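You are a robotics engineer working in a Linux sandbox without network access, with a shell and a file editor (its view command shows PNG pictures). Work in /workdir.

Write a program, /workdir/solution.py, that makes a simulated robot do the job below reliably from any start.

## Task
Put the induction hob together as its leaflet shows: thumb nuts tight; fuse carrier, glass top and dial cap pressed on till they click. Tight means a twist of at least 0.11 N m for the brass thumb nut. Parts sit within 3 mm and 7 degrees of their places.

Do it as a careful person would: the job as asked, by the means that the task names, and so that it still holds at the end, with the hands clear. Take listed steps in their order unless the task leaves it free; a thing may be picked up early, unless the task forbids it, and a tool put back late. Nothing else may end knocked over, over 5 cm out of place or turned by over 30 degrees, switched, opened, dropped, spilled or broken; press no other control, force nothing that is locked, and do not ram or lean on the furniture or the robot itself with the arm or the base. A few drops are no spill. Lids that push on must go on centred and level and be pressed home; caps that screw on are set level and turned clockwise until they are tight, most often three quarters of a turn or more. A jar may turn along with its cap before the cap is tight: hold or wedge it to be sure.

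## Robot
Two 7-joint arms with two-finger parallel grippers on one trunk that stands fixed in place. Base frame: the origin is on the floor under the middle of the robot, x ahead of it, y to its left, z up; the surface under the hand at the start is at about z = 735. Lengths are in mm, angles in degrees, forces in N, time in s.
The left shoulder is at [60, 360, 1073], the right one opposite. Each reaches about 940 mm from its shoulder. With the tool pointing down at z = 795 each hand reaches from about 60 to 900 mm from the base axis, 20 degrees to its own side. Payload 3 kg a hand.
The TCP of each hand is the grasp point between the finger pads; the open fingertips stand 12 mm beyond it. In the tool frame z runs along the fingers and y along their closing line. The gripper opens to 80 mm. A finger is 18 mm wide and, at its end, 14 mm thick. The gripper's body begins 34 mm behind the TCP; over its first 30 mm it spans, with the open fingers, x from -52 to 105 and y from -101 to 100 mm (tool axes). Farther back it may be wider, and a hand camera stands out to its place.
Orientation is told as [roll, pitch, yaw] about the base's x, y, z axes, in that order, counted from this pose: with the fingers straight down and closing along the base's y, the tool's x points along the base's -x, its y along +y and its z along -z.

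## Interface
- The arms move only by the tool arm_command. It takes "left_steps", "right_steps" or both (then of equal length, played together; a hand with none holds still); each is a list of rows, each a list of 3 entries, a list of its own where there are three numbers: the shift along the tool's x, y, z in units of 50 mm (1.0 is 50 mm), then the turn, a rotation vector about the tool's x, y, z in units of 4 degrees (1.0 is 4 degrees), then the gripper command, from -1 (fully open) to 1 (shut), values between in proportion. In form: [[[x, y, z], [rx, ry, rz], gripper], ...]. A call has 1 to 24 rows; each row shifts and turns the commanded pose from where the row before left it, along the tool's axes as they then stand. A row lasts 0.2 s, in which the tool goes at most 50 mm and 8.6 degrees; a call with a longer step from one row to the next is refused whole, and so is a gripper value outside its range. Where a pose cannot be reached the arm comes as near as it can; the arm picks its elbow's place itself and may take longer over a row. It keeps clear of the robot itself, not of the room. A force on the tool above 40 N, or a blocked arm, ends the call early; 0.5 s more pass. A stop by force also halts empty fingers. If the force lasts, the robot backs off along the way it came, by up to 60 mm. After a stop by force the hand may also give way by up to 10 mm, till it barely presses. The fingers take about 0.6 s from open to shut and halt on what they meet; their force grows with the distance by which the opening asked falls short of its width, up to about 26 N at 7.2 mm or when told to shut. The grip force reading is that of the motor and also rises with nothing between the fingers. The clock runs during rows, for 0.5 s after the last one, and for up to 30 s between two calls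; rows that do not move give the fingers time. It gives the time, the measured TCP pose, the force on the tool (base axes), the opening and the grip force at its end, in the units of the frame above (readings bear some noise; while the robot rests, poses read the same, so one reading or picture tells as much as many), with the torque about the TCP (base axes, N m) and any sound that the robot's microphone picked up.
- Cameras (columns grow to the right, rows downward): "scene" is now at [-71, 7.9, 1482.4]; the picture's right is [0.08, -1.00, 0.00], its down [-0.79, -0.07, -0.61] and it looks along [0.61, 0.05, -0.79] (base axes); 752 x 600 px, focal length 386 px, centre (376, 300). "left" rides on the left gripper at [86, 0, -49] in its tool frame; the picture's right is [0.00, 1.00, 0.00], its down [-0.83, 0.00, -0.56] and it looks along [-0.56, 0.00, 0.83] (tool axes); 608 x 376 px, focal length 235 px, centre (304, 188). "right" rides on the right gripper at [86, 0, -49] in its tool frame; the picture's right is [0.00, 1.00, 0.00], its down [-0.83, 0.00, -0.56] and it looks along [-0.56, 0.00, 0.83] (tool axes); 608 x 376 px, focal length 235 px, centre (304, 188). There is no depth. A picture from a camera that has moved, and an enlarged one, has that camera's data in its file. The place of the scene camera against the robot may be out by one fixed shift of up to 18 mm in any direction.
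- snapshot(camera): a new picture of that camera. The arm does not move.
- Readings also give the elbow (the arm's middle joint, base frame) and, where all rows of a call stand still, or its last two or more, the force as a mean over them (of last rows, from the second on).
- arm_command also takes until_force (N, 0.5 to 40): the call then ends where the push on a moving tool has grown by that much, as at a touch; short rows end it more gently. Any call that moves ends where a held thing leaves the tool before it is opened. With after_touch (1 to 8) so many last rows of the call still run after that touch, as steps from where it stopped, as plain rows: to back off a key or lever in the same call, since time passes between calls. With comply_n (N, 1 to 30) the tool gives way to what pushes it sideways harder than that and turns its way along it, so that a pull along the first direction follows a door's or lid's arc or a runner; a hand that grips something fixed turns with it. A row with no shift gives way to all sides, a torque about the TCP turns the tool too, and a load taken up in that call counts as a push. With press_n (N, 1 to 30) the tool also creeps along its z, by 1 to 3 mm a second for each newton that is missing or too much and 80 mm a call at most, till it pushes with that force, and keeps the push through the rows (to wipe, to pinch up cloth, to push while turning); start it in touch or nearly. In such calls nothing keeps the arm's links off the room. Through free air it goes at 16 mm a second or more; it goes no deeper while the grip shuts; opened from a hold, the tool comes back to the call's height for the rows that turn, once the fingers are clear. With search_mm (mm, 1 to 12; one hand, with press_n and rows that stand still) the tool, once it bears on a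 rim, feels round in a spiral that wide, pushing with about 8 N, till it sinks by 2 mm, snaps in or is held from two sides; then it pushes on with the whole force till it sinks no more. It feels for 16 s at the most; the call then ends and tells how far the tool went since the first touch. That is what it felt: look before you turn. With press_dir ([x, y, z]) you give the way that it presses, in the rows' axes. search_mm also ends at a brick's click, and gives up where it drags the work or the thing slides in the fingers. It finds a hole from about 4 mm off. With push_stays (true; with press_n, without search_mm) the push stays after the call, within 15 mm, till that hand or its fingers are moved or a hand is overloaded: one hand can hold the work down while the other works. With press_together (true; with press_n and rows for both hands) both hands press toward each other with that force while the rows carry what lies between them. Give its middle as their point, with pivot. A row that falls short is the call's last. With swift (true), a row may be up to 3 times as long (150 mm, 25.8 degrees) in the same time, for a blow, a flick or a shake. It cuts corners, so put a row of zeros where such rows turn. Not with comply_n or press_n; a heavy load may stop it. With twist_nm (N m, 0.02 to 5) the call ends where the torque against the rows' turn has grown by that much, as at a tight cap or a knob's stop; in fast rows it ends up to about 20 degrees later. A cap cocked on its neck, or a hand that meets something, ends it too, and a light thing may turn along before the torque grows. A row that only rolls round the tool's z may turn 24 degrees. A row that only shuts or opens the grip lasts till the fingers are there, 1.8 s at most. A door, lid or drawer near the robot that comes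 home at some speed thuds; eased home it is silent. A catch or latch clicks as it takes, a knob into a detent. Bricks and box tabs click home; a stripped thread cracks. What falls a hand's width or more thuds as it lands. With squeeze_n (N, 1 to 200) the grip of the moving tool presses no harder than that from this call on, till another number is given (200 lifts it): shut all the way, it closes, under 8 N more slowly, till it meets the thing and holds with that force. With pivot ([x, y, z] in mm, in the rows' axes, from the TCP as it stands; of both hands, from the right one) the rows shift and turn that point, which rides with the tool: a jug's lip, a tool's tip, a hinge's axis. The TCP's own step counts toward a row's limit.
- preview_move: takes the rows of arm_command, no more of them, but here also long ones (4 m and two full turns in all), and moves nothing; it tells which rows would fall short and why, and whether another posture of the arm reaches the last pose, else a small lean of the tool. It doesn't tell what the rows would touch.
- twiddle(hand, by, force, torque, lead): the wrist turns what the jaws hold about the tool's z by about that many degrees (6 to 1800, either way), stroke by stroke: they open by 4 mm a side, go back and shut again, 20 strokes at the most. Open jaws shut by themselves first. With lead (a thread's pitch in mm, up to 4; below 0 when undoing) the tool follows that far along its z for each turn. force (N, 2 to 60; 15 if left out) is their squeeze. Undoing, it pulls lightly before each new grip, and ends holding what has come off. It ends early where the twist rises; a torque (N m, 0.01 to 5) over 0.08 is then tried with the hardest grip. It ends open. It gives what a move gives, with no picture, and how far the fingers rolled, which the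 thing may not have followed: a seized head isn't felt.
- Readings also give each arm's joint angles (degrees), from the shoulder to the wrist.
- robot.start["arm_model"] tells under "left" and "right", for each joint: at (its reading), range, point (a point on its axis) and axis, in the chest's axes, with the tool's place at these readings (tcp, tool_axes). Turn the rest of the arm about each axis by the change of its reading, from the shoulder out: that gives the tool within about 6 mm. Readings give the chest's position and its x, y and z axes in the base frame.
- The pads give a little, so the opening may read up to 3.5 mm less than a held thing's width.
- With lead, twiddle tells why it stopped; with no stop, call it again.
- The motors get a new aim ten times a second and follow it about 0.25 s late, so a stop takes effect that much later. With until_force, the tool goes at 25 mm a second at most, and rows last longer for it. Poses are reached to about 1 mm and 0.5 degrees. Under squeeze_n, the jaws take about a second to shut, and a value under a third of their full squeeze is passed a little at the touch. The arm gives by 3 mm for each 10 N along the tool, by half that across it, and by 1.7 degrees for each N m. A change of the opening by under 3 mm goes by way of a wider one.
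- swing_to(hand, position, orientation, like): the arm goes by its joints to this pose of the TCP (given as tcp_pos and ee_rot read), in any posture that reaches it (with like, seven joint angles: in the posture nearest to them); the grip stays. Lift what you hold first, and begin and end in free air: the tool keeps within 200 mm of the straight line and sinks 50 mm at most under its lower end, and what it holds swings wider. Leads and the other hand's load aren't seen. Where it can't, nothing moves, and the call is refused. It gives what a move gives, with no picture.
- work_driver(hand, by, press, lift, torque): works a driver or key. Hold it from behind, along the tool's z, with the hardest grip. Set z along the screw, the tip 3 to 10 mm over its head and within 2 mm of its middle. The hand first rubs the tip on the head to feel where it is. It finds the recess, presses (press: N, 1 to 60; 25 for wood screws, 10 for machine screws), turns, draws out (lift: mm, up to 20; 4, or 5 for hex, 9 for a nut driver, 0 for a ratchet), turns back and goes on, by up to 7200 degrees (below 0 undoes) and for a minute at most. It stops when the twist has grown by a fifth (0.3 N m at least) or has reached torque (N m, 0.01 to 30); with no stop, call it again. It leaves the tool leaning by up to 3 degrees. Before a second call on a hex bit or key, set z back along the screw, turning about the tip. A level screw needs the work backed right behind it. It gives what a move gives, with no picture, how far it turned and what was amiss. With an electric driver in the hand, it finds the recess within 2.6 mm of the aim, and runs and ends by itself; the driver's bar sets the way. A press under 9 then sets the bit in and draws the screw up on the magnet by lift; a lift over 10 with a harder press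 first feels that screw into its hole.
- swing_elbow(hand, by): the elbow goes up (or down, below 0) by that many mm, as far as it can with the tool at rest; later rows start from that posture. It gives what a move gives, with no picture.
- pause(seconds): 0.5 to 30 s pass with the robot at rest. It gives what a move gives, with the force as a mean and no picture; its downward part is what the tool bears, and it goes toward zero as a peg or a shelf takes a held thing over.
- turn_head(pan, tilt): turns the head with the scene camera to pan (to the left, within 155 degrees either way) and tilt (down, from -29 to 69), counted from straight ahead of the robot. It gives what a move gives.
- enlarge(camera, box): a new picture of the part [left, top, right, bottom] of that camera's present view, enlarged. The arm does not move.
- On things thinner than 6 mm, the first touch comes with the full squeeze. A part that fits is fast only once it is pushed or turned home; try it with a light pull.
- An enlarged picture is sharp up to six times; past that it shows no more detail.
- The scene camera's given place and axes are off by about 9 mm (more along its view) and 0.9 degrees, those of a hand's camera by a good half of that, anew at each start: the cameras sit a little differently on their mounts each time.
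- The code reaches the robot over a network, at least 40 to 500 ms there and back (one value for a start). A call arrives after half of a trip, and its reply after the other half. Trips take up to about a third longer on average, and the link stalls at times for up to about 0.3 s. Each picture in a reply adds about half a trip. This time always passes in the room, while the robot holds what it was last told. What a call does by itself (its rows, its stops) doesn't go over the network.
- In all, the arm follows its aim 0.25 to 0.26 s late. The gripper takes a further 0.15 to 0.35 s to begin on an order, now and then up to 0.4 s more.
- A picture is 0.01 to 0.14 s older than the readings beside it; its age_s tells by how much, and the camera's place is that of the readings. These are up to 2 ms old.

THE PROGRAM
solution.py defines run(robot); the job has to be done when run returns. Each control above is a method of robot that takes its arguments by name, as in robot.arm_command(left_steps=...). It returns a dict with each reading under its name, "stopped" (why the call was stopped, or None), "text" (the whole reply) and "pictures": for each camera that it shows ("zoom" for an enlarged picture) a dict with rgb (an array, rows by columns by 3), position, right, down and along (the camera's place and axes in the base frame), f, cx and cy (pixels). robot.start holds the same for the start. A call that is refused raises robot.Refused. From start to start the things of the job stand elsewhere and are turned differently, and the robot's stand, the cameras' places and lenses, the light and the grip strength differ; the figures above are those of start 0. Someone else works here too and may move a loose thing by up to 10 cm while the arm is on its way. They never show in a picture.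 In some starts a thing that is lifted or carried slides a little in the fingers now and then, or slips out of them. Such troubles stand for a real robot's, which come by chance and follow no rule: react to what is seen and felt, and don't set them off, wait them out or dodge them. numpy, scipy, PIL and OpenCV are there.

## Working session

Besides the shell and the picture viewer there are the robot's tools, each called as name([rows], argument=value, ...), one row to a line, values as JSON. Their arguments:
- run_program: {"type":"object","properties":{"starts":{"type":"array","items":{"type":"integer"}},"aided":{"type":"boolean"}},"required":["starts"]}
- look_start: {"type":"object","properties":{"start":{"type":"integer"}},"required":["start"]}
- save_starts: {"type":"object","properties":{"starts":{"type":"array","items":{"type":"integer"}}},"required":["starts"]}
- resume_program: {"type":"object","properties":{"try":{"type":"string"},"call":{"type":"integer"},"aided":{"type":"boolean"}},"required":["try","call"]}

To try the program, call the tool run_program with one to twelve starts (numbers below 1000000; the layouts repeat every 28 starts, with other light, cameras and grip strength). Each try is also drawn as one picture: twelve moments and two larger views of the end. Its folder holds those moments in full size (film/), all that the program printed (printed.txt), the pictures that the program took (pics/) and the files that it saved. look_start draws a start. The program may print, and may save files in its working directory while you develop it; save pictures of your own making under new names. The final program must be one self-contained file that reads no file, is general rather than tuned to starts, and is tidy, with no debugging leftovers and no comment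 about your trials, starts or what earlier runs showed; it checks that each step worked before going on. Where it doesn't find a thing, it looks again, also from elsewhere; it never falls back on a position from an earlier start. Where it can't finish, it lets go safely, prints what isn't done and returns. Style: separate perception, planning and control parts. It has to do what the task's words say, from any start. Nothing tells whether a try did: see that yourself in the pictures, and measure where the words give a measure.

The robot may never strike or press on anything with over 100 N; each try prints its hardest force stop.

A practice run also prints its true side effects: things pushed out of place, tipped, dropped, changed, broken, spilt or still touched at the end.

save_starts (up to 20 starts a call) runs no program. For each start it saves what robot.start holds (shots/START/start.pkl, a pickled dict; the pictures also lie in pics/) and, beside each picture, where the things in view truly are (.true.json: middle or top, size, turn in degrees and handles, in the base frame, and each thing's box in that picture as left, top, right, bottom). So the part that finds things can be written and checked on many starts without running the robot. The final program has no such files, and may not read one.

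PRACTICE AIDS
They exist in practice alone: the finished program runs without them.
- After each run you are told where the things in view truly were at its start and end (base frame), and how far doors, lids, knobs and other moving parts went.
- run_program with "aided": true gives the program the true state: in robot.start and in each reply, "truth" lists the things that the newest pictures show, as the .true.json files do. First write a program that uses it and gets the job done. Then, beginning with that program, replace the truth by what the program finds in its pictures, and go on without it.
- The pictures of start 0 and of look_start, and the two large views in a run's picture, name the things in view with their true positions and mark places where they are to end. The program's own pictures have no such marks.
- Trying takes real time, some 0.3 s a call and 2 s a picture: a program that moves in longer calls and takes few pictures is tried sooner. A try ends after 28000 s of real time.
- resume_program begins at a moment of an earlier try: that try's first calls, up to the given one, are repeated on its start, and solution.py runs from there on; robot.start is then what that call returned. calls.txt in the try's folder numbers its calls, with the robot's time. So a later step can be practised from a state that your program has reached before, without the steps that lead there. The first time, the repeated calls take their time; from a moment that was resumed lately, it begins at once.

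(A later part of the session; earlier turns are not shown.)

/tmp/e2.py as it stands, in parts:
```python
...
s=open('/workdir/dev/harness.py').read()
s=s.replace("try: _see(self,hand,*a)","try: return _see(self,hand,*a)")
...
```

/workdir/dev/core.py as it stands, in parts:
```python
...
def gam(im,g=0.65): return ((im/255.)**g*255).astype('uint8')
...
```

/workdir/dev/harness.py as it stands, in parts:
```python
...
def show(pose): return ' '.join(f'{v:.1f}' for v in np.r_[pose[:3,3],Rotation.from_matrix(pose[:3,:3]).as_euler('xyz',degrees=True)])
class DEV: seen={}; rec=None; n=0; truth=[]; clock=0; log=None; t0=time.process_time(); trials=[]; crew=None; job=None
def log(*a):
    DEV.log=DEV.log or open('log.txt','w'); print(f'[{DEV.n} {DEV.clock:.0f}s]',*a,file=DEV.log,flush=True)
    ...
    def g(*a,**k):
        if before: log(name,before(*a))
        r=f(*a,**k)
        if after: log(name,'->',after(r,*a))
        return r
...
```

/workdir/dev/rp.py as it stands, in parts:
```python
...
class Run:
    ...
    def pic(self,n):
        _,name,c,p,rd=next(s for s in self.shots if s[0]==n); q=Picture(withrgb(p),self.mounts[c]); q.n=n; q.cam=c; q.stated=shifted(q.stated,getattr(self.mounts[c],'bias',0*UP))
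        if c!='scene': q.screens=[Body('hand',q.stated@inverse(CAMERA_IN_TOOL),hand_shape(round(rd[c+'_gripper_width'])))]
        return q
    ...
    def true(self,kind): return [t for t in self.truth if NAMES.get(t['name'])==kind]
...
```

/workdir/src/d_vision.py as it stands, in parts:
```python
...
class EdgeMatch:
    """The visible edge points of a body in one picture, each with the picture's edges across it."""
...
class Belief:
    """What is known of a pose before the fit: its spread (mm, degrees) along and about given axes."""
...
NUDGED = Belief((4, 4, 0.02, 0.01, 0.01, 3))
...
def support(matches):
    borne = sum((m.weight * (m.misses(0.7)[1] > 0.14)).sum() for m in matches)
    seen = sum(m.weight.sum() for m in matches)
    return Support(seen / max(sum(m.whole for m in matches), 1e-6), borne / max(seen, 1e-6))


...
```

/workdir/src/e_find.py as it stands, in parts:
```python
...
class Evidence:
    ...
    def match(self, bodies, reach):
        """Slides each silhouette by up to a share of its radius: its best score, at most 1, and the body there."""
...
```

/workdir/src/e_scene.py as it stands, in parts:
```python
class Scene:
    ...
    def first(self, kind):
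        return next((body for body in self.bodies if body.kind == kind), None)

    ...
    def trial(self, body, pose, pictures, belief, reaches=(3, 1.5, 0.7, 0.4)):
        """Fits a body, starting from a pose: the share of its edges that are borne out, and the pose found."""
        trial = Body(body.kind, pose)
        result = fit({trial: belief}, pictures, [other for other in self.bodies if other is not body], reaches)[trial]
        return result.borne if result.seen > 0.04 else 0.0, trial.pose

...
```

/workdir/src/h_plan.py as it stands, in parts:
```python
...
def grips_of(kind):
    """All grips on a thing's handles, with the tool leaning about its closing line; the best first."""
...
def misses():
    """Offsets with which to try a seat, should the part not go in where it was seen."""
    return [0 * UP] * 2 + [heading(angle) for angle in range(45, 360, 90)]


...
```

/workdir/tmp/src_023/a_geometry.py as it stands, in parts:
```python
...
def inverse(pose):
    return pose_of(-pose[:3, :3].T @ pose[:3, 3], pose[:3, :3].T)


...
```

View /workdir/tmp/o.png

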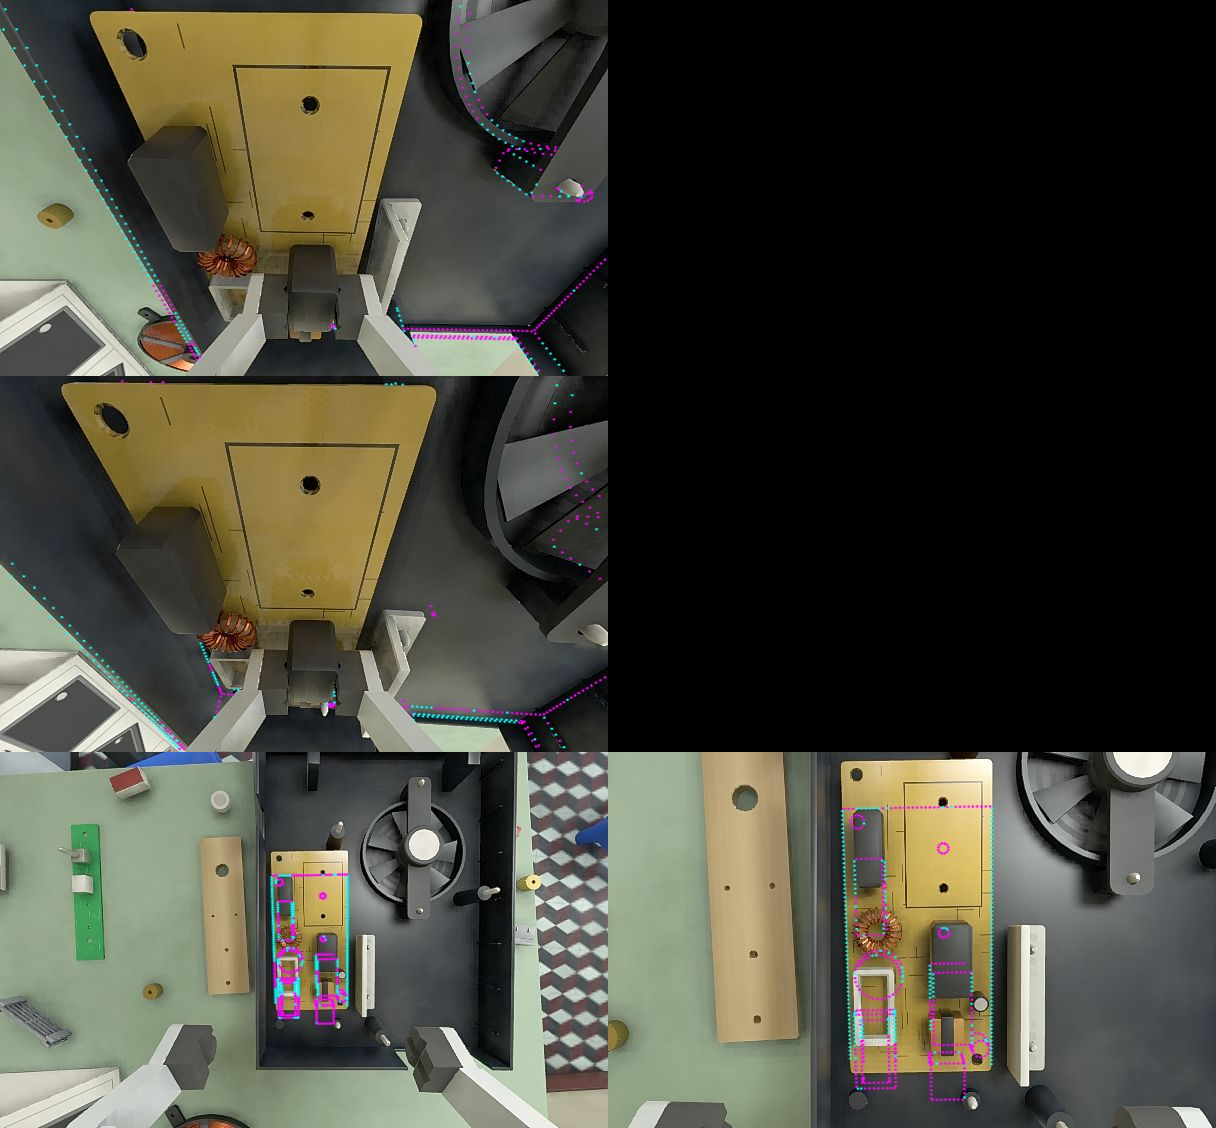

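```bash
cd /workdir && cat > tmp/p5.py <<'EOF'
exec(open('/workdir/dev/rp.py').read())
R=Run('028_start58','s_02brac.json'); sc=R.scene; base=sc.first('base'); print(show(base.pose),[ (t['centre'],t['yaw']) for t in R.true('base')][-3:], show(R.mounts['right'].offset))
mb=sc.first('main board'); ims=[]
print([s[:2] for s in R.shots if 270<s[0]<290])
for n in (278,282):
    p=R.pic(n); g=[g for g in grips_of('main board') if g.lean==0 and g.skew==0]
    best=max(((sc.trial(mb,p.screens[0].pose@inverse(x.tool),[p],Belief((1,1,1,1,1,1)))) for x in g),key=lambda t:t[0]); mb.pose=best[1]; print('mb',best[0])
    m=EdgeMatch(base,p,sc.bodies,1.0); print(n,support([m]))
    b,pose=sc.trial(base,base.pose,[p],NUDGED); print(b,show(inverse(base.pose)@pose))
    im=cv2.resize(gam(p.rgb[...,::-1],.5),None,fx=2,fy=2,interpolation=cv2.INTER_CUBIC)
    for q,o in zip((m.pixels+.5)*2-.5,m.misses(.7)[1]>.14): cv2.circle(im,(int(q[0]*16),int(q[1]*16)),14,(255,255,0) if o else (255,0,255),-1,cv2.LINE_AA,4)
    ims.append(im)
cv2.imwrite('/workdir/tmp/o.png',ims[0])
EOF
python3 tmp/p5.py; sed -n 1,45p src/c_models.py
```

```text
[ 504.43 -319.41  793.83    0.01    0.    179.82] [([504.0, -320.0, 825.0], 180.0), ([504.0, -320.0, 819.0], 180.0), ([504.0, -319.0, 818.0], 180.0)] [-3.37 -1.19  1.72  0.57 -0.04 -0.55]
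[(274, 'snapshot'), (278, 'snapshot'), (282, 'snapshot'), (287, 'snapshot'), (289, 'snapshot')]
mb 0.8460398970813341
278 Support(seen=np.float64(0.19262837810011615), borne=np.float64(0.3235770430178936))
0.3942298433311671 [-0.98 -1.18 -0.   -0.   -0.   -0.11]
mb 0.8493690225297926
282 Support(seen=np.float64(0.15318794261047353), borne=np.float64(0.4449967123623606))
0.41447331238954227 [-1.55 -1.18 -0.   -0.   -0.   -0.  ]

COIL_AT = np.array([-28.0, 0.0])
EARS = (25.0, 180.0, -70.0)
STUDS = [COIL_AT + 92 * heading(angle)[:2] for angle in EARS]


def base_solids():
    wall = dict(tone="dark", bevel=0.8)
    solids = [box(-146, 146, -108, 108, 4, 7, **wall),
              box(-146, 146, -108, -105, 7, 44, **wall), box(143, 146, -105, 105, 7, 44, **wall),
              box(-146, 56.8, 105, 108, 7, 44, **wall), box(83.2, 146, 105, 108, 7, 44, **wall),
              box(56.8, 83.2, 105, 108, 7, 16, **wall),
              box(-146, -143, -105, -90.2, 7, 44, **wall), box(-146, -143, -19.8, 105, 7, 44, **wall),
              box(-146, -143, -90.2, -19.8, 7, 11.5, **wall),
              rod(0, 0, 60, 0, 4, "dark"), rod(45, -35, 1.2, 8.5, 22, "metal"), rod(45, -35, 6, 7, 8.5, "dark"),
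              disc(45, -35, 48, 19, "dark"), disc(45, -35, 45.4, 19, "dark")]
    for x, y in STUDS:
        solids += [rod(x, y, 6.2, 7, 38, "dark"), rod(x, y, 2, 38, 52, "white", 1.0)]
    for y in (-72, 60):
        solids += [box(108, 134, y - 5, y + 5, 7, 44, "dark"), rod(121, y, 2.1, 44, 52, "white", 1.5)]
    for x in (-11, 101):
        solids += [box(x - 5, x + 5, -44, -26, 7, 25.5, "dark"), rod(x, -35, 2.1, 25.5, 33.5, "white", 1.5)]
    for x in (-44, -92):
        solids.append(rod(x, 6, 2.1, 7, 16.5, "white", 1.5))
    for x, y, pin in ((-119, 35, True), (19, 91, True), (19, 35, False), (-119, 91, False)):
        solids += [rod(x, y, 4.5, 7, 12, "dark")] + [rod(x, y, 2.1, 12, 19.3, "white", 1.5)] * pin
    return solids


def rotor_solids():
    solids = [rod(0, 0, 15, 0, 16, "grey"), disc(0, 0, 2.3, 16)]
    for k, side in itertools.product(range(7), (1, -1)):
        frame = pose_of((0, 0, 4.5), turn("z", k * 360 / 7) @ turn("x", 25) @ turn("z", 11 * side))
        solids.append(box(14, 42.5, -7 * side, 1.4 * side, -0.5, 0.5, "grey", 0, frame))
    return solids


def bracket_solids():
    return [box(-63, 63, -10, 10, 0, 4, "dark"), rod(0, 0, 17, 0, 12, "dark", 1.2), disc(0, 0, 13, 12.2, "white"),
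            disc(-56, 0, 2.5, 4), disc(56, 0, 2.5, 4)]


def guide_solids():
    return [box(-36, 36, -9, 9, 0, 3, "white"), box(-36, 36, 5, 9, 3, 27, "white"),
            disc(-24, -2, 2.5, 3), disc(24, -2, 2.5, 3)]
```

View /workdir/tmp/o.png

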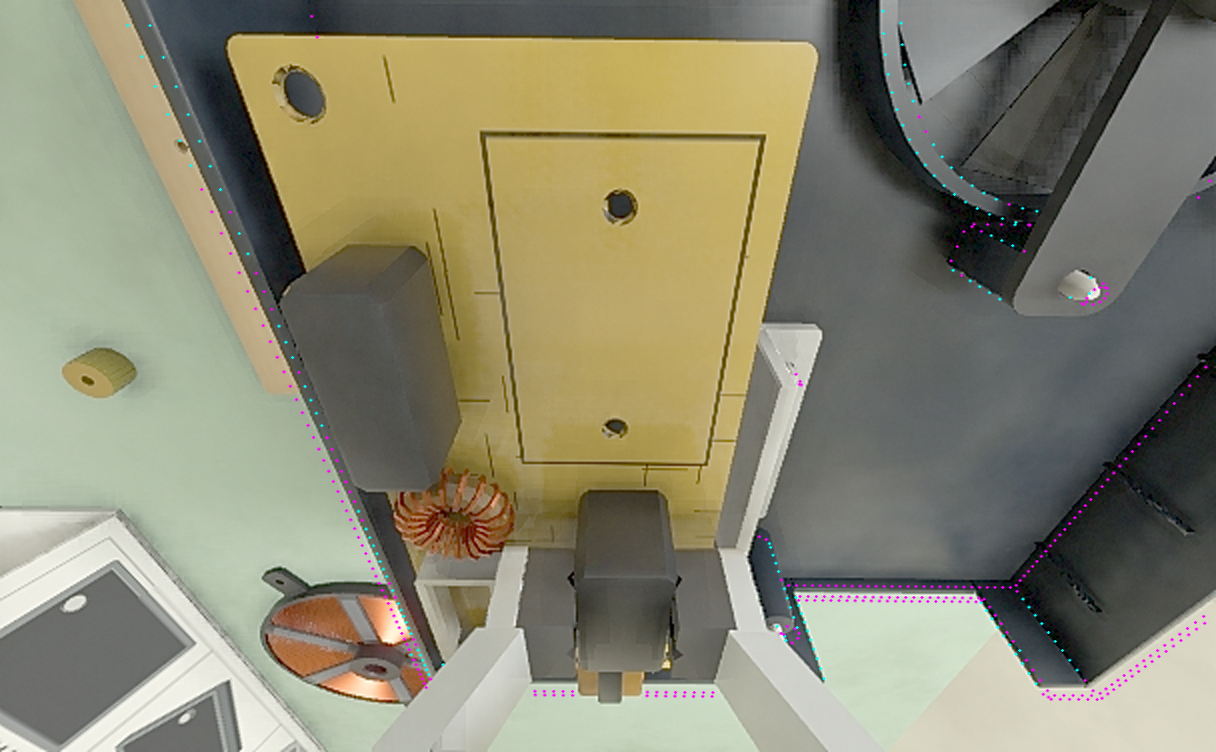

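```bash
cd /workdir && python3 - <<'EOF'
import re,glob,numpy as np
for f in sorted(glob.glob('runs/02[458]_start*/log.txt')):
    L=open(f).read().split('\n'); V=[];bad=[]; on=False
    for l in L:
        if 'STATE base' in l: on=True
        if 'take PAIR base' in l: on=False
        m=re.match(r'\[(\d+).*(fit|FIT-FAIL) base (\S+) d (\S+) (\S+) \S+ \S+ \S+ (\S+)',l)
        if m and on:
            b=[float(x) for x in m[3].split('/') if not x.startswith('..')]; V.append(max(b)); d=np.hypot(float(m[4]),float(m[5]))
            if max(b)<0.58 or d>2.5: bad.append(f'{m[1]}:{b[0]:.2f}>{max(b):.2f},{d:.0f}mm')
    if V: print(f[5:16],len(V),np.percentile(V,[10,50]).round(2),' '.join(bad[:9]))
EOF
grep -E "shift_glass" runs/02[458]_start*/log.txt | awk -F'[:/ ]' '{a[$2]=$NF} END{for(k in a) if(a[k]!="0.0") print k,a[k]}'
```

```text
024_start28 52 [0.76 0.83] 784:0.61>0.61,3mm
024_start31 43 [0.74 0.81] 473:0.00>0.00,0mm 473:0.00>0.00,0mm
024_start34 19 [0.77 0.81] 
024_start35 60 [0.73 0.79] 250:0.65>0.65,3mm 259:0.81>0.81,3mm
024_start36 38 [0.79 0.84] 661:0.81>0.81,3mm
024_start37 47 [0.77 0.83] 396:0.80>0.80,4mm 742:0.70>0.70,4mm
024_start39 46 [0.79 0.83] 552:0.78>0.78,3mm 595:0.73>0.73,3mm
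024_start42 46 [0.71 0.84] 665:0.00>0.00,1mm 665:0.00>0.00,1mm 736:0.00>0.00,0mm 736:0.00>0.00,0mm
024_start44 49 [0.71 0.79] 557:0.62>0.62,6mm 567:0.84>0.84,4mm
025_start40 10 [0.78 0.82] 581:0.82>0.82,3mm
025_start43 9 [0.7  0.83] 325:0.83>0.83,6mm 688:0.71>0.71,3mm
025_start45 2 [0.75 0.78] 326:0.59>0.74,10mm
025_start46 5 [0.38 0.69] 651:0.82>0.82,3mm 672:0.55>0.55,3mm 829:0.26>0.26,5mm
025_start47 4 [0.76 0.82] 384:0.85>0.85,3mm
025_start48 3 [0.35 0.77] 775:0.77>0.77,3mm 791:0.25>0.25,4mm
025_start49 5 [0.74 0.8 ] 508:0.86>0.86,3mm 575:0.28>0.85,20mm
025_start50 6 [0.7  0.77] 574:0.83>0.83,3mm 913:0.80>0.80,3mm 1021:0.74>0.74,8mm 1080:0.71>0.71,4mm
025_start51 7 [0.7  0.76] 
025_start52 8 [0.65 0.81] 284:0.85>0.85,8mm 543:0.84>0.84,4mm 784:0.81>0.81,3mm
028_start53 19 [0.75 0.81] 271:0.79>0.79,3mm 292:0.84>0.84,3mm 481:0.81>0.81,4mm 514:0.83>0.83,3mm 661:0.84>0.84,4mm 685:0.78>0.78,4mm
028_start54 6 [0.68 0.76] 795:0.84>0.84,3mm
028_start55 3 [0.81 0.83] 743:0.81>0.81,3mm
028_start57 4 [0.77 0.8 ] 
028_start58 47 [0.47 0.63] 278:0.39>0.47,6mm 282:0.39>0.53,7mm 287:0.45>0.45,5mm 289:0.41>0.41,8mm 294:0.51>0.55,1mm 296:0.42>0.42,9mm 303:0.54>0.56,11mm 305:0.49>0.49,3mm 312:0.54>0.54,3mm
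028_start65 13 [0.77 0.82] 813:0.82>0.82,3mm
028_start68 9 [0.72 0.77] 421:0.73>0.73,4mm 570:0.79>0.79,3mm
028_start69 8 [0.74 0.82] 149:0.84>0.84,5mm 367:0.86>0.86,4mm 535:0.69>0.69,4mm
028_start71 2 [0.81 0.81] 
028_start73 6 [0.68 0.72] 331:0.70>0.70,4mm 769:0.72>0.72,4mm
028_start58 62.0
024_start41 2607
```

```bash
cd /workdir && wc -l src/*.py && cat build.sh && ls dev
```

```text
   118 src/a_geometry.py
   177 src/b_shapes.py
   179 src/c_models.py
   150 src/c_parts.py
   241 src/d_vision.py
   375 src/e_find.py
   106 src/e_scene.py
   109 src/f_reach.py
   151 src/g_relief.py
   344 src/h_plan.py
   213 src/k_hand.py
   225 src/l_look.py
   311 src/m_handle.py
   147 src/n_pair.py
   225 src/z_job.py
  3071 total
#!/bin/sh
# usage: build.sh [extra files appended after the modules]
cd /workdir; cat src/*.py "$@" > solution.py; python3 -m py_compile solution.py && wc -l solution.py
bias.py
cal0.py
cal1.py
cal2.py
calx.py
chk.py
core.py
det0.py
det1.py
det2.py
det3.py
det4.py
dims.py
drops.py
dry.py
ed.py
hand.py
harness.py
iktest.py
jt.py
lib0.py
mont.py
mv.py
nuts.py
offs.py
par.sh
prep.py
prop.py
rd.py
reachstat.py
rp.py
seats.py
sfm.py
sh.py
shaft.py
slid.py
stand.py
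survey.py
sv.py
t1.py
t2.py
t3.py
t4.py
t5.py
t6.py
t7.py
t8.py
t9.py
tones.py
topview.py
tri.py
tw.py
```

```bash
cd /workdir && cat src/e_scene.py src/e_find.py
```

```text
class Scene:
    """What is known of the table and the things on it."""

    def __init__(self, table):
        self.table, self.bodies = table, []
        self.parents = {}  # for each part that has been put on: the thing that it rides on

    def first(self, kind):
        return next((body for body in self.bodies if body.kind == kind), None)

    def loose(self, *kinds):
        """The parts that have not been put on yet; of all kinds if none is given."""
        kinds = kinds or [seat.kind for seat in LEAFLET if seat.kind != "glass"]
        return [body for body in self.bodies if body.kind in kinds and body not in self.parents]

    def missing(self):
        """The kinds of the parts that have not been found."""
        kinds = ["base"] + [seat.kind for seat in LEAFLET]
        for body in self.bodies:
            if body.kind in kinds:
                kinds.remove(body.kind)
        return kinds

    def family(self, body):
        """A body and all that rides on it."""
        children = [child for child, parent in self.parents.items() if parent is body]
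        return [body] + [member for child in children for member in self.family(child)]

    def without(self, *bodies):
        gone = [member for body in bodies for member in self.family(body)]
        return [body for body in self.bodies if body not in gone]

    def move(self, body, pose):
        change = pose @ inverse(body.pose)
        for member in self.family(body):
            member.pose = squared(change @ member.pose)

    def floor(self, point, body=None):
        """The height at which a thing, or the given one, would stand at this point; pegs sink into the rack."""
        decks = {"rack": 3, "glass": 31, "base": 7, "main board": 2, "coil": 8, "key board": 2}
        heights, rest = [self.table.z], self.first("rest")
        if body and body.kind == "glass":
            return self.table.z + rest.shape.high[2] * (point is None or np.linalg.norm((point - rest.centre)[:2]) < 125)
        for other in self.without(body) if point is not None else ():
            deck = other.shape.bulk[0]
            if other.kind in decks and deck.gap(np.array([*apply(inverse(other.pose), point)[:2], deck.pose[2, 3]])) < 0:
                heights.append(other.pose[2, 3] + decks[other.kind])
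        return max(heights)

    def ground(self, body):
        """Sets a thing that is seen about level on the table, the rest or the glass exactly there; whether it is."""
        floor = self.floor(body.centre, body)
        level = tilt_of(body.pose) < (0.6 if body.kind == "glass" else 4) and abs(body.pose[2, 3] - floor) < 3.5
        if not level or (floor > self.table.z and body.kind not in ("base", "glass")):
            return False
        self.move(body, flat_pose(*body.pose[:2, 3], floor, yaw_of(body.pose)))
        return True

    def whole(self, body):
        """One shape for a body and all that rides on it."""
        return Shape([replace(solid, pose=inverse(body.pose) @ member.pose @ solid.pose)
                      for member in self.family(body) for solid in member.shape.solids], body.shape.step)

    def settle(self, body, floor):
        """Lets a thing that has been released fall into the nearest attitude in which it can rest."""
        up = unit(nearest_up(body.kind, body.pose)) if tipped(body.pose) else UP
        attitude = attitude_of(body.pose[:3, :3] @ up) @ body.pose[:3, :3]
        self.move(body, resting(body.kind, attitude, np.array([*body.centre[:2], floor]), 0))

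    def variants(self, body):
        """The other poses in which a thing at rest would look much the same."""
        poses = [body.pose @ change for change in lookalikes(body.kind)]
        if len(attitudes(body.kind)) > 1 and not tipped(body.pose):
            spot = np.array([*body.centre[:2], self.floor(body.centre, body)])
            poses += [resting(body.kind, attitude, spot, yaw_of(body.pose) + half) for attitude in attitudes(body.kind)
                      for half in ((0, 180) if attitude[2, 2] < 1 else (0,))]
        return poses

    def explains(self, point):
        """Whether a known thing is at this point; things may stand in the rack, though."""
        return any(body.shape.gap(apply(inverse(body.pose), point)) < 5 for body in self.bodies if body.kind != "rack")

    def belief(self, body, shift=20.0, turned=20.0):
        """How far a thing at rest may be from where it is thought to be."""
        tippy = len(attitudes(body.kind)) > 1 or tilt_of(body.pose) > 1
        height = 3.0 if tippy or body.pose[2, 3] > self.table.z + 1 else 0.3
        return Belief((shift, shift, height, *[4.0 if tippy else 0.1] * 2, turned))

    def trial(self, body, pose, pictures, belief, reaches=(3, 1.5, 0.7, 0.4)):
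        """Fits a body, starting from a pose: the share of its edges that are borne out, and the pose found."""
        trial = Body(body.kind, pose)
        result = fit({trial: belief}, pictures, [other for other in self.bodies if other is not body], reaches)[trial]
        return result.borne if result.seen > 0.04 else 0.0, trial.pose

    def refit(self, body, pictures, belief, reaches=(3, 1.5, 0.7, 0.4), least=0.42, starts=()):
        """Fits a body anew, also from other starts; it and its riders take the best pose if that is borne out."""
        borne, pose = self.trial(body, body.pose, pictures, belief, reaches)
        for start in starts:
            other = self.trial(body, start, pictures, belief, reaches)
            borne, pose = other if other[0] > borne + 0.02 else (borne, pose)
        if borne > least:
            self.move(body, pose)
            body.borne = borne
        return borne > least


# ======================================================================================
# Perception: finding the table and the things on it by colour and silhouette
# ======================================================================================

@dataclass(eq=False)
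class Table:
    """The table top: a rectangle whose x axis points away from the robot."""
    pose: np.ndarray
    half: np.ndarray

    @property
    def z(self):
        return self.pose[2, 3]

    def outline(self, margin=0.0, far=None):
        x, y = self.half + margin
        back = x if far is None else self.half[0] + far
        return apply(self.pose, [(-x, -y, 0), (back, -y, 0), (back, y, 0), (-x, y, 0)])

    def inset(self, points):
        """How far each point lies inside the table's edge."""
        return (self.half - np.abs(apply(inverse(self.pose), points)[..., :2])).min(-1)

    def grid(self, step, inset=0.0):
        xs, ys = (spaced(inset - half, half - inset, step) for half in self.half)
        return apply(self.pose, [(x, y, 0) for x in xs for y in ys])


# Mean and spread of each tone's log(red / green), log(blue / green) and log(green), less the table's.
TONES = {"table": ((0, 0, -0.15), (0.022, 0.035, 0.45)),
         "dark": ((0.09, 0.15, -1.35), (0.08, 0.10, 0.42)), "glass": ((0.13, 0.15, -0.8), (0.05, 0.07, 0.8)),
         "grey": ((0.09, 0.17, -0.38), (0.035, 0.05, 0.36)), "metal": ((0.14, 0.11, -0.15), (0.04, 0.05, 0.42)),
         "white": ((0.14, 0.10, 0.15), (0.04, 0.05, 0.25)), "print": ((0.15, 0.10, -0.1), (0.05, 0.07, 0.7)),
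         "brass": ((0.27, -0.5, -0.25), (0.09, 0.26, 0.45)), "yellow": ((0.31, -0.55, -0.05), (0.06, 0.25, 0.3)),
         "copper": ((0.9, -0.4, -1.25), (0.28, 0.25, 0.5)), "red": ((0.72, 0.06, -0.8), (0.26, 0.09, 0.45)),
         "glint": ((0.13, -0.18, 0.5), (0.06, 0.13, 0.2)),
         "green": ((-0.85, -0.43, -0.15), (0.32, 0.15, 0.3)), "wood": ((0.38, -0.22, -0.15), (0.08, 0.12, 0.42))}
VIVID = ("copper", "yellow", "green")
LABELS = {tone: index for index, tone in enumerate([*TONES, "hole"])}


def colours(rgb):
    red, green, blue = cv2.split(np.log(cv2.GaussianBlur(rgb, (0, 0), 0.6).astype(np.float32) + 10))
    return cv2.merge([red - green, blue - green, green])


def table_colour(picture, within=None):
    """The colour of the table: the greenest of the large, even areas (within the mask, if one is given)."""
    colour = colours(picture.rgb)
    rough = cv2.morphologyEx(colour, cv2.MORPH_GRADIENT, np.ones((5, 5)))
    even = (rough[..., 2] < 0.15) & (colour[..., 2] > 3.9) & (True if within is None else within)
    values = colour[even]
    if len(values) < 200:
        return None
    counts, *edges = np.histogram2d(values[:, 0], values[:, 1], 100, [(-0.5, 0.5)] * 2)
    counts = ndimage.gaussian_filter(counts, 1.2)
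    peaks = np.argwhere((counts == ndimage.maximum_filter(counts, 7)) & (counts > 0.04 * counts.max()))
    hue = min(edges[0][peaks] + 0.005, key=lambda peak: peak[0] + 0.3 * peak[1])
    return np.median(values[np.abs(values[:, :2] - hue).max(1) < 0.03], axis=0)


def likeness(colour, tone):
    """From 0 to 1: how well each pixel, less the table's colour, suits the tone."""
    mean, spread = (np.float32(v) for v in TONES[tone])
    off = (colour - mean) / spread
    like = 1 / (1 + (np.einsum("ijk,ijk->ij", off, off) / 7) ** 2)
    return np.maximum(like, likeness(colour, "glint")) if tone == "brass" else like


def find_table(pictures, z, within=None):
    """The least rectangle round what the pictures show of the table's colour."""
    points = []
    for picture in pictures:
        area = None if within is None else area_of(picture, within.outline(60))
        colour = table_colour(picture, area)
        if colour is None:
            continue
        mask = (likeness(colours(picture.rgb) - colour, "table") > 0.4) & (True if area is None else area)
        mask = cv2.morphologyEx(mask.astype(np.uint8), cv2.MORPH_OPEN, np.ones((5, 5)))
        _, labels, stats, _ = cv2.connectedComponentsWithStats(mask)
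        pixels = np.argwhere((mask > 0) & (stats[labels, cv2.CC_STAT_AREA] > 700))[::3, ::-1]
        points.append(picture.on_plane(pixels, z)[:, :2])
    centre, size, angle = cv2.minAreaRect(np.vstack(points).astype(np.float32))
    quarter = max(range(4), key=lambda k: heading(angle + 90 * k)[:2] @ centre)
    return Table(flat_pose(*centre, z, angle + 90 * quarter), np.roll(size, quarter) / 2)


def area_of(picture, corners):
    """The pixels that show a flat polygon."""
    mask = np.zeros(picture.rgb.shape[:2], np.uint8)
    rim = np.linspace(corners, np.roll(corners, 1, 0), 30).reshape(-1, 3)
    rim = rim[apply(inverse(picture.pose), rim)[:, 2] > 20]
    if len(rim):
        fill(mask, picture.project(rim).clip(-9e3, 9e3), 1)
    return mask > 0


def fill(image, pixels, value):
    cv2.fillConvexPoly(image, cv2.convexHull((pixels * 8 + 0.5).astype(np.int32)), value, shift=3)


def paint(image, picture, bodies, corner=(0, 0), shrink=1):
    """Draws the tones of the bodies into a picture of labels, the lowest solids first."""
    solids = []
    for body in bodies:
        points = apply(body.pose, body.shape.corners)
        pixels = picture.project(points) / shrink - corner
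        facing = body.pose[:3, 2] @ unit(picture.eye - body.centre)
        for solid, part in zip(body.shape.solids, body.shape.parts):
            top = body.pose[2, 3] + np.sign(facing) * solid.pose[2, 3] + solid.half[2] + 0.1 * solid.flat
            solids.append((top if abs(facing) > 0.25 else points[part, 2].max(), pixels[part], solid.tone))
    for _, pixels, tone in sorted(solids, key=lambda solid: solid[0]):
        fill(image, pixels - 0.5 * unit(pixels - pixels.mean(0)), LABELS[tone])
    return image


class Evidence:
    """What the colours of one picture say, given the table and the bodies that are already known."""

    def __init__(self, picture, table, known=()):
        self.picture = picture
        self.hidden = cv2.dilate(paint(np.zeros(picture.rgb.shape[:2], np.uint8), picture, picture.screens),
                                 np.ones((7, 7))) > 0
        self.on_table = area_of(picture, table.outline(-3)) & ~self.hidden
        bare = self.on_table & (paint(np.zeros(self.hidden.shape, np.uint8), picture, known) == 0)
        colour = table_colour(picture, bare)
        if colour is not None and (bare.mean() > 0.1 or picture.mount.table is None):
            picture.mount.table = colour
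        self.colour = colours(picture.rgb) - (picture.mount.table if picture.mount.table is not None else (0, 0, 5))
        plain = cv2.morphologyEx(np.uint8((likeness(self.colour, "table") > 0.6) & self.on_table), cv2.MORPH_OPEN, np.ones((5, 5)))
        border = self.on_table & ~area_of(picture, table.outline(-25))
        if plain.any():
            fill(plain, np.argwhere(plain)[:, ::-1], 1)
        self.on_table &= ~border | (plain > 0)
        self.explain(known)

    def explain(self, known):
        labels = paint(np.zeros(self.hidden.shape, np.uint8), self.picture, known)
        explained = np.where(self.on_table | (labels > 0), 0, 0.6).astype(np.float32)
        for tone, label in LABELS.items():
            near = cv2.dilate((labels == label).astype(np.uint8), np.ones((3, 3))) > 0
            if near.any():
                explained = np.maximum(explained, near * likeness(self.colour, tone if tone in TONES else "dark"))
        self.odd, self.layers = np.where(self.hidden, 0, 1 - explained), {}

    def layer(self, tone, shrink=1):
        """For each pixel: how much better a thing of this tone would explain it; for no tone, how odd it is."""
        if (tone, shrink) not in self.layers:
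            if shrink > 1:
                layer = cv2.blur(self.layer(tone), (shrink, shrink))[::shrink, ::shrink].copy()
            elif tone is None:
                layer = self.odd
            else:
                like = likeness(self.colour, tone)
                layer = np.where(self.hidden, 0, like * self.odd - (1 - like) * (1 - 0.8 * self.odd))
            self.layers[tone, shrink] = layer
        return self.layers[tone, shrink]

    def size(self, shape, point):
        """About how many pixels a shape spans at a point."""
        depth = max(apply(inverse(self.picture.pose), point)[2], 20)
        return np.sqrt(np.prod((shape.high - shape.low)[:2])) * self.picture.focal / depth

    def match(self, bodies, reach):
        """Slides each silhouette by up to a share of its radius: its best score, at most 1, and the body there."""
        shape, middle = bodies[0].shape, self.picture.project(bodies[0].centre)
        size = self.size(shape, bodies[0].centre)
        shrink = int(np.ceil(size / 30))
        reach = int(reach * shape.radius / np.sqrt(np.prod((shape.high - shape.low)[:2])) * size / shrink) + 1
        hulls = self.picture.project(np.vstack([apply(body.pose, shape.hull) for body in bodies]))
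        side = fft.next_fast_len(int(2 * (min(np.abs(hulls - middle).max() / shrink, 80) + reach + 4)), real=True)
        corner = np.round(middle / shrink - side / 2)
        window = np.float32([[1, 0, -corner[0]], [0, 1, -corner[1]]])
        spectra = fft.rfft2([cv2.warpAffine(self.layer(tone, shrink), window, (side, side), flags=cv2.INTER_NEAREST)
                             for tone in [None, *shape.tones]])
        found = []
        for body in bodies:
            labels = paint(np.zeros((side, side), np.uint8), self.picture, [body], corner, shrink)
            inside = np.sign(labels)
            ring = cv2.dilate(inside, np.ones((7, 7))) - cv2.dilate(inside, np.ones((3, 3)))
            weights = np.float32([ring * (-0.5 * inside.sum() / max(ring.sum(), 1)), *(labels == LABELS[t] for t in shape.tones)])
            scores = fft.irfft2((spectra * fft.rfft2(weights).conj()).sum(0), (side, side)) / max(inside.sum(), 1)
            _, score, _, at = cv2.minMaxLoc(np.roll(scores, (reach, reach), (0, 1))[:2 * reach + 1, :2 * reach + 1])
            moved = self.picture.on_plane(middle + shrink * np.subtract(at, reach), body.centre[2])
            found.append((score, Body(body.kind, shifted(body.pose, moved - self.picture.on_plane(middle, body.centre[2])))))
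        return found

    def spots(self, shape, z):
        """Points at the height z near which the colours suit the shape, each with its promise."""
        size = self.size(shape, self.picture.on_plane(np.array(self.hidden.shape[::-1]) / 2, z))
        shrink = int(np.ceil(size / 16))
        tones = [tone for tone in shape.tones if tone in VIVID] or shape.tones
        suits = np.max([self.layer(tone, shrink) for tone in tones], axis=0).clip(0)
        suits = cv2.GaussianBlur(suits, (0, 0), size / shrink / 3) - 0.6 * cv2.GaussianBlur(suits, (0, 0), size / shrink)
        suits *= cv2.dilate(np.uint8(self.on_table), np.ones((9, 9)))[::shrink, ::shrink]
        peaks = np.argwhere((suits > 0.1) & (suits == cv2.dilate(suits, np.ones((11, 11)))))
        return [(suits[row, column], self.picture.on_plane((shrink * column, shrink * row), z)) for row, column in peaks]

    def clarity(self, points, known):
        """How well the picture shows the points: unhidden, large, and from above."""
        way = self.picture.eye - points.mean(0)
        sharp = min(3.0, self.picture.focal / np.linalg.norm(way))
        return self.picture.shows(points, known).mean() ** 2 * unit(way)[2] ** 2 * sharp ** 0.5


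def resting(kind, attitude, spot, yaw):
    """The pose of a thing that lies in the given attitude with its middle over the spot."""
    shape, rotation = SHAPES[kind], turn("z", yaw) @ attitude
    middle = rotation @ shape.centre
    return pose_of(spot - np.array([middle[0], middle[1], (shape.hull @ rotation[2]).min()]), rotation)


def guesses(kind, evidences, known, floor, attitudes):
    """Scored bodies whose silhouettes suit the pictures; floor gives the height on which a thing lies at a point."""
    shape, spots, found = SHAPES[kind], [], []
    for evidence in evidences:
        for promise, spot in evidence.spots(shape, floor(None) + shape.centre[2]):
            spot = evidence.picture.on_plane(evidence.picture.project(spot), floor(spot) + shape.centre[2])
            round_it = spot + [0.7 * shape.radius * heading(angle) + shape.centre[2] * UP for angle in range(0, 360, 45)]
            spots.append((promise * evidence.clarity(round_it, known), evidence, spot - shape.centre[2] * UP))
    taken = []
    for promise, evidence, spot in sorted(spots, key=lambda item: -item[0]):
        repeats = sum(np.linalg.norm(spot - other) < shape.radius for other in taken)
        if repeats > 1 or len(taken) > 1200 / max(shape.radius, 70) or promise < 0.02:
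            continue
        taken.append(spot)
        tried = evidence.match([Body(kind, resting(kind, attitude, spot, yaw))
                                for attitude in attitudes for yaw in yaws(kind, attitude)], 0.9)
        best = max(score for score, _ in tried)
        found += [item for item in tried if item[0] > max(0.12, best - 0.1)]
    return found


def yaws(kind, attitude):
    period = SYMMETRY.get(kind, 360) if abs(attitude[2, 2]) > 0.99 else 360
    shape = SHAPES[kind]
    slender = np.divide(*np.sort((shape.high - shape.low)[:2]))
    return spaced(0, period, np.clip(min(600 / shape.radius, 36 * slender), 5.5, 20))


def distinct(scored, most):
    """The best of the scored bodies, without near repeats."""
    kept = []
    for _, body in sorted(scored, key=lambda item: -item[0]):
        if len(kept) < most and not any(alike(body, other, 0.4 * body.shape.radius, 25) for other in kept):
            kept.append(body)
    return kept


def alike(one, other, near, turned):
    if np.linalg.norm(one.centre - other.centre) > near or one.pose[:3, 2] @ other.pose[:3, 2] < 0.97:
        return False
    period = SYMMETRY.get(one.kind, 360)
    return period == 0 or abs(wrap(yaw_of(inverse(one.pose) @ other.pose), period)) < turned


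def merit(body, evidences, known, belief=LYING):
    """Fits a guessed body to the pictures that show it best, and rates it from 0 to 1."""
    points = body.cloud[::len(body.shape.cloud) // 40]
    ranked = sorted(((evidence.clarity(points, known), k) for k, evidence in enumerate(evidences)), reverse=True)
    chosen = [evidences[k] for value, k in ranked[:2] if value >= 0.5 * ranked[0][0]]
    span = np.clip(body.shape.radius / 10, 3, 16)
    borne = fit({body: belief}, [e.picture for e in chosen], known, np.geomspace(span, 1, 3 + int(span / 6)))[body].borne
    return max(0.0, np.mean([evidence.match([body], 0)[0][0] for evidence in chosen])) ** 0.5 * borne


def overlap(one, other):
    """The share of one body that lies in the other."""
    if np.linalg.norm(one.centre - other.centre) > one.shape.radius + other.shape.radius:
        return 0.0
    return float((other.shape.gap(apply(inverse(other.pose) @ one.pose, one.shape.skin[::3])) < 1.0).mean())


def recognise(wanted, evidences, known, floor, attitudes=attitudes, least=0.3):
    """Finds as many of the wanted kinds as the pictures show, the surest first: {body: merit}."""
    for evidence in evidences:
        evidence.explain(known)
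    rated = []
    for kind, over in itertools.product(sorted(set(wanted)), (False, True)):
        ways = [attitude for attitude in attitudes(kind) if tipped(attitude) == over]
        scored = guesses(kind, evidences, known, floor, ways) if ways else []
        rated += [((0.87 if over else 1) * merit(body, evidences, known), body)
                  for body in distinct(scored, 3 + 2 * wanted.count(kind))]
        for evidence in evidences:
            evidence.layers.clear()
    found = {}
    for rating, body in sorted(rated, key=lambda item: -item[0] * item[1].shape.radius ** 0.15):
        free = all(max(overlap(body, other), overlap(other, body)) < 0.2 for other in found)
        if rating > least and free and [b.kind for b in found].count(body.kind) < wanted.count(body.kind):
            found[body] = rating
    return found


def crossing(evidences, points):
    """Where the lines of sight to a point in each of two pictures come nearest, and by how much they miss each other."""
    eyes = np.array([evidence.picture.eye for evidence in evidences])
    ways = np.array(points) - eyes
    ends = eyes + np.linalg.lstsq(ways.T * (1, -1), eyes[1] - eyes[0], rcond=None)[0][:, None] * ways
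    return ends.mean(0), np.linalg.norm(ends[0] - ends[1])


def all_attitudes(kind):
    """Rotations spread evenly over all that a thing can have."""
    heights = np.linspace(1, -1, 70)
    ups = [np.sqrt(1 - z * z) * heading(137.5 * k) + z * UP for k, z in enumerate(heights)]
    return [attitude_of(up).T @ turn("z", yaw) for up in ups for yaw in spaced(0, SYMMETRY.get(kind, 360), 20)]


def recognise_propped(kind, evidences, known, table):
    """Finds a part that has fallen on others, at any height and in any attitude, in several pictures: {body: merit}."""
    shape, places, rated = SHAPES[kind], [], []
    for evidence in evidences:
        evidence.explain(known)
    spots = {evidence: evidence.spots(shape, table.z + 60) for evidence in evidences}
    for pair in itertools.combinations(evidences, 2):
        for (a, one), (b, other) in itertools.product(*map(spots.get, pair)):
            middle, miss = crossing(pair, (one, other))
            if miss < 3 + 0.3 * shape.radius and -20 < middle[2] - table.z < 170:
                places.append((min(a, b), middle, pair))
    for _ in range(3):
        if places:
            _, middle, pair = max(places, key=lambda place: place[0])
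            places = [place for place in places if np.linalg.norm(place[1] - middle) > shape.radius]
            bodies = [Body(kind, pose_of(middle - rotation @ shape.centre, rotation)) for rotation in all_attitudes(kind)]
            scored = [(a + b, Body(kind, shifted(one.pose, crossing(pair, (one.centre, other.centre))[0] - one.centre)))
                      for (a, one), (b, other) in zip(*(evidence.match(bodies, 0.4) for evidence in pair))]
            rated += [(merit(body, evidences, known, PROPPED), body) for body in distinct(scored, 12)]
    best = max(rated, key=lambda item: item[0], default=None)
    variants = [Body(kind, best[1].pose @ change) for change in [np.eye(4), *lookalikes(kind)]] if best else []
    return {body: merit(body, evidences, known, PROPPED) for body in variants}


def find_leaflet(evidences, table):
    """Places the leaflet so that all views see print on it, and some view sees past its rim."""
    sheet, foot = (solid.pose for solid in SHAPES["leaflet"].solids)

    def probes(out):
        rim = [apply(sheet, [(x, 0, -149 - out) for x in spaced(-210, 210, 50)])]
        for side in (210 + out, -210 - out):
            rim += [apply(sheet, [(side, 0, z) for z in (-130, -90, -40, 30)]), apply(foot, [(side, y, 0) for y in (-60, 0, 60)])]
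        return np.maximum(np.vstack(rim), (-np.inf, -np.inf, 0))

    def solidity(points):
        value = np.full(points.shape[:-1], 2.0, np.float32)
        for evidence in evidences:
            layer = np.where(evidence.hidden, 2, evidence.layer("print"))
            value = np.minimum(value, sample(layer, evidence.picture.project(points), 2))
        return np.where(value > 1, 0, value)

    spots, angles = table.grid(24, 80), np.arange(0, 360, 7.5)
    for margin in (22, 10, 5):
        scores = [solidity(spots[:, None] + probes(-margin) @ turn("z", yaw).T).mean(1)
                  - 0.5 * solidity(spots[:, None] + probes(margin) @ turn("z", yaw).T).mean(1) for yaw in angles]
        row, column = np.unravel_index(np.argmax(scores), np.shape(scores))
        spot, yaw, steps = spots[column], angles[row], np.linspace(-1.2, 1.2, 9) * margin
        spots, angles = spot + [(x, y, 0) for x in steps for y in steps], yaw + steps / 3
    return Body("leaflet", flat_pose(*spot, yaw)) if np.max(scores) > 0.5 else None


def odd_spots(evidences, table, known, step=3):
    """Places over the table where every view shows something that the known bodies do not explain."""
    xs, ys = (np.arange(8 - half, half - 8, step) for half in table.half)
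    points = apply(table.pose, np.stack(np.meshgrid(ys, (5.0, 12.0, 20.0), xs), -1)[..., [2, 0, 1]])
    least = np.full(points.shape[:3], 2.0, np.float32)
    for evidence in evidences:
        evidence.explain(known)
        covered = evidence.hidden | (paint(np.zeros(evidence.hidden.shape, np.uint8), evidence.picture, known) > 0)
        layer = np.where(covered, 2, evidence.layer(None))
        least = np.minimum(least, [sample(layer, pixels, 2) for pixels in evidence.picture.project(points)])
    mask = cv2.morphologyEx(np.uint8(((least > 0.7) & (least <= 1)).any(0)), cv2.MORPH_OPEN, np.ones((2, 2)))
    _, labels, stats, _ = cv2.connectedComponentsWithStats(mask)
    areas = stats[1:, cv2.CC_STAT_AREA] * step ** 2
    return [points[0][labels == k + 1].mean(0) for k in np.argsort(-areas) if areas[k] > 130]
```

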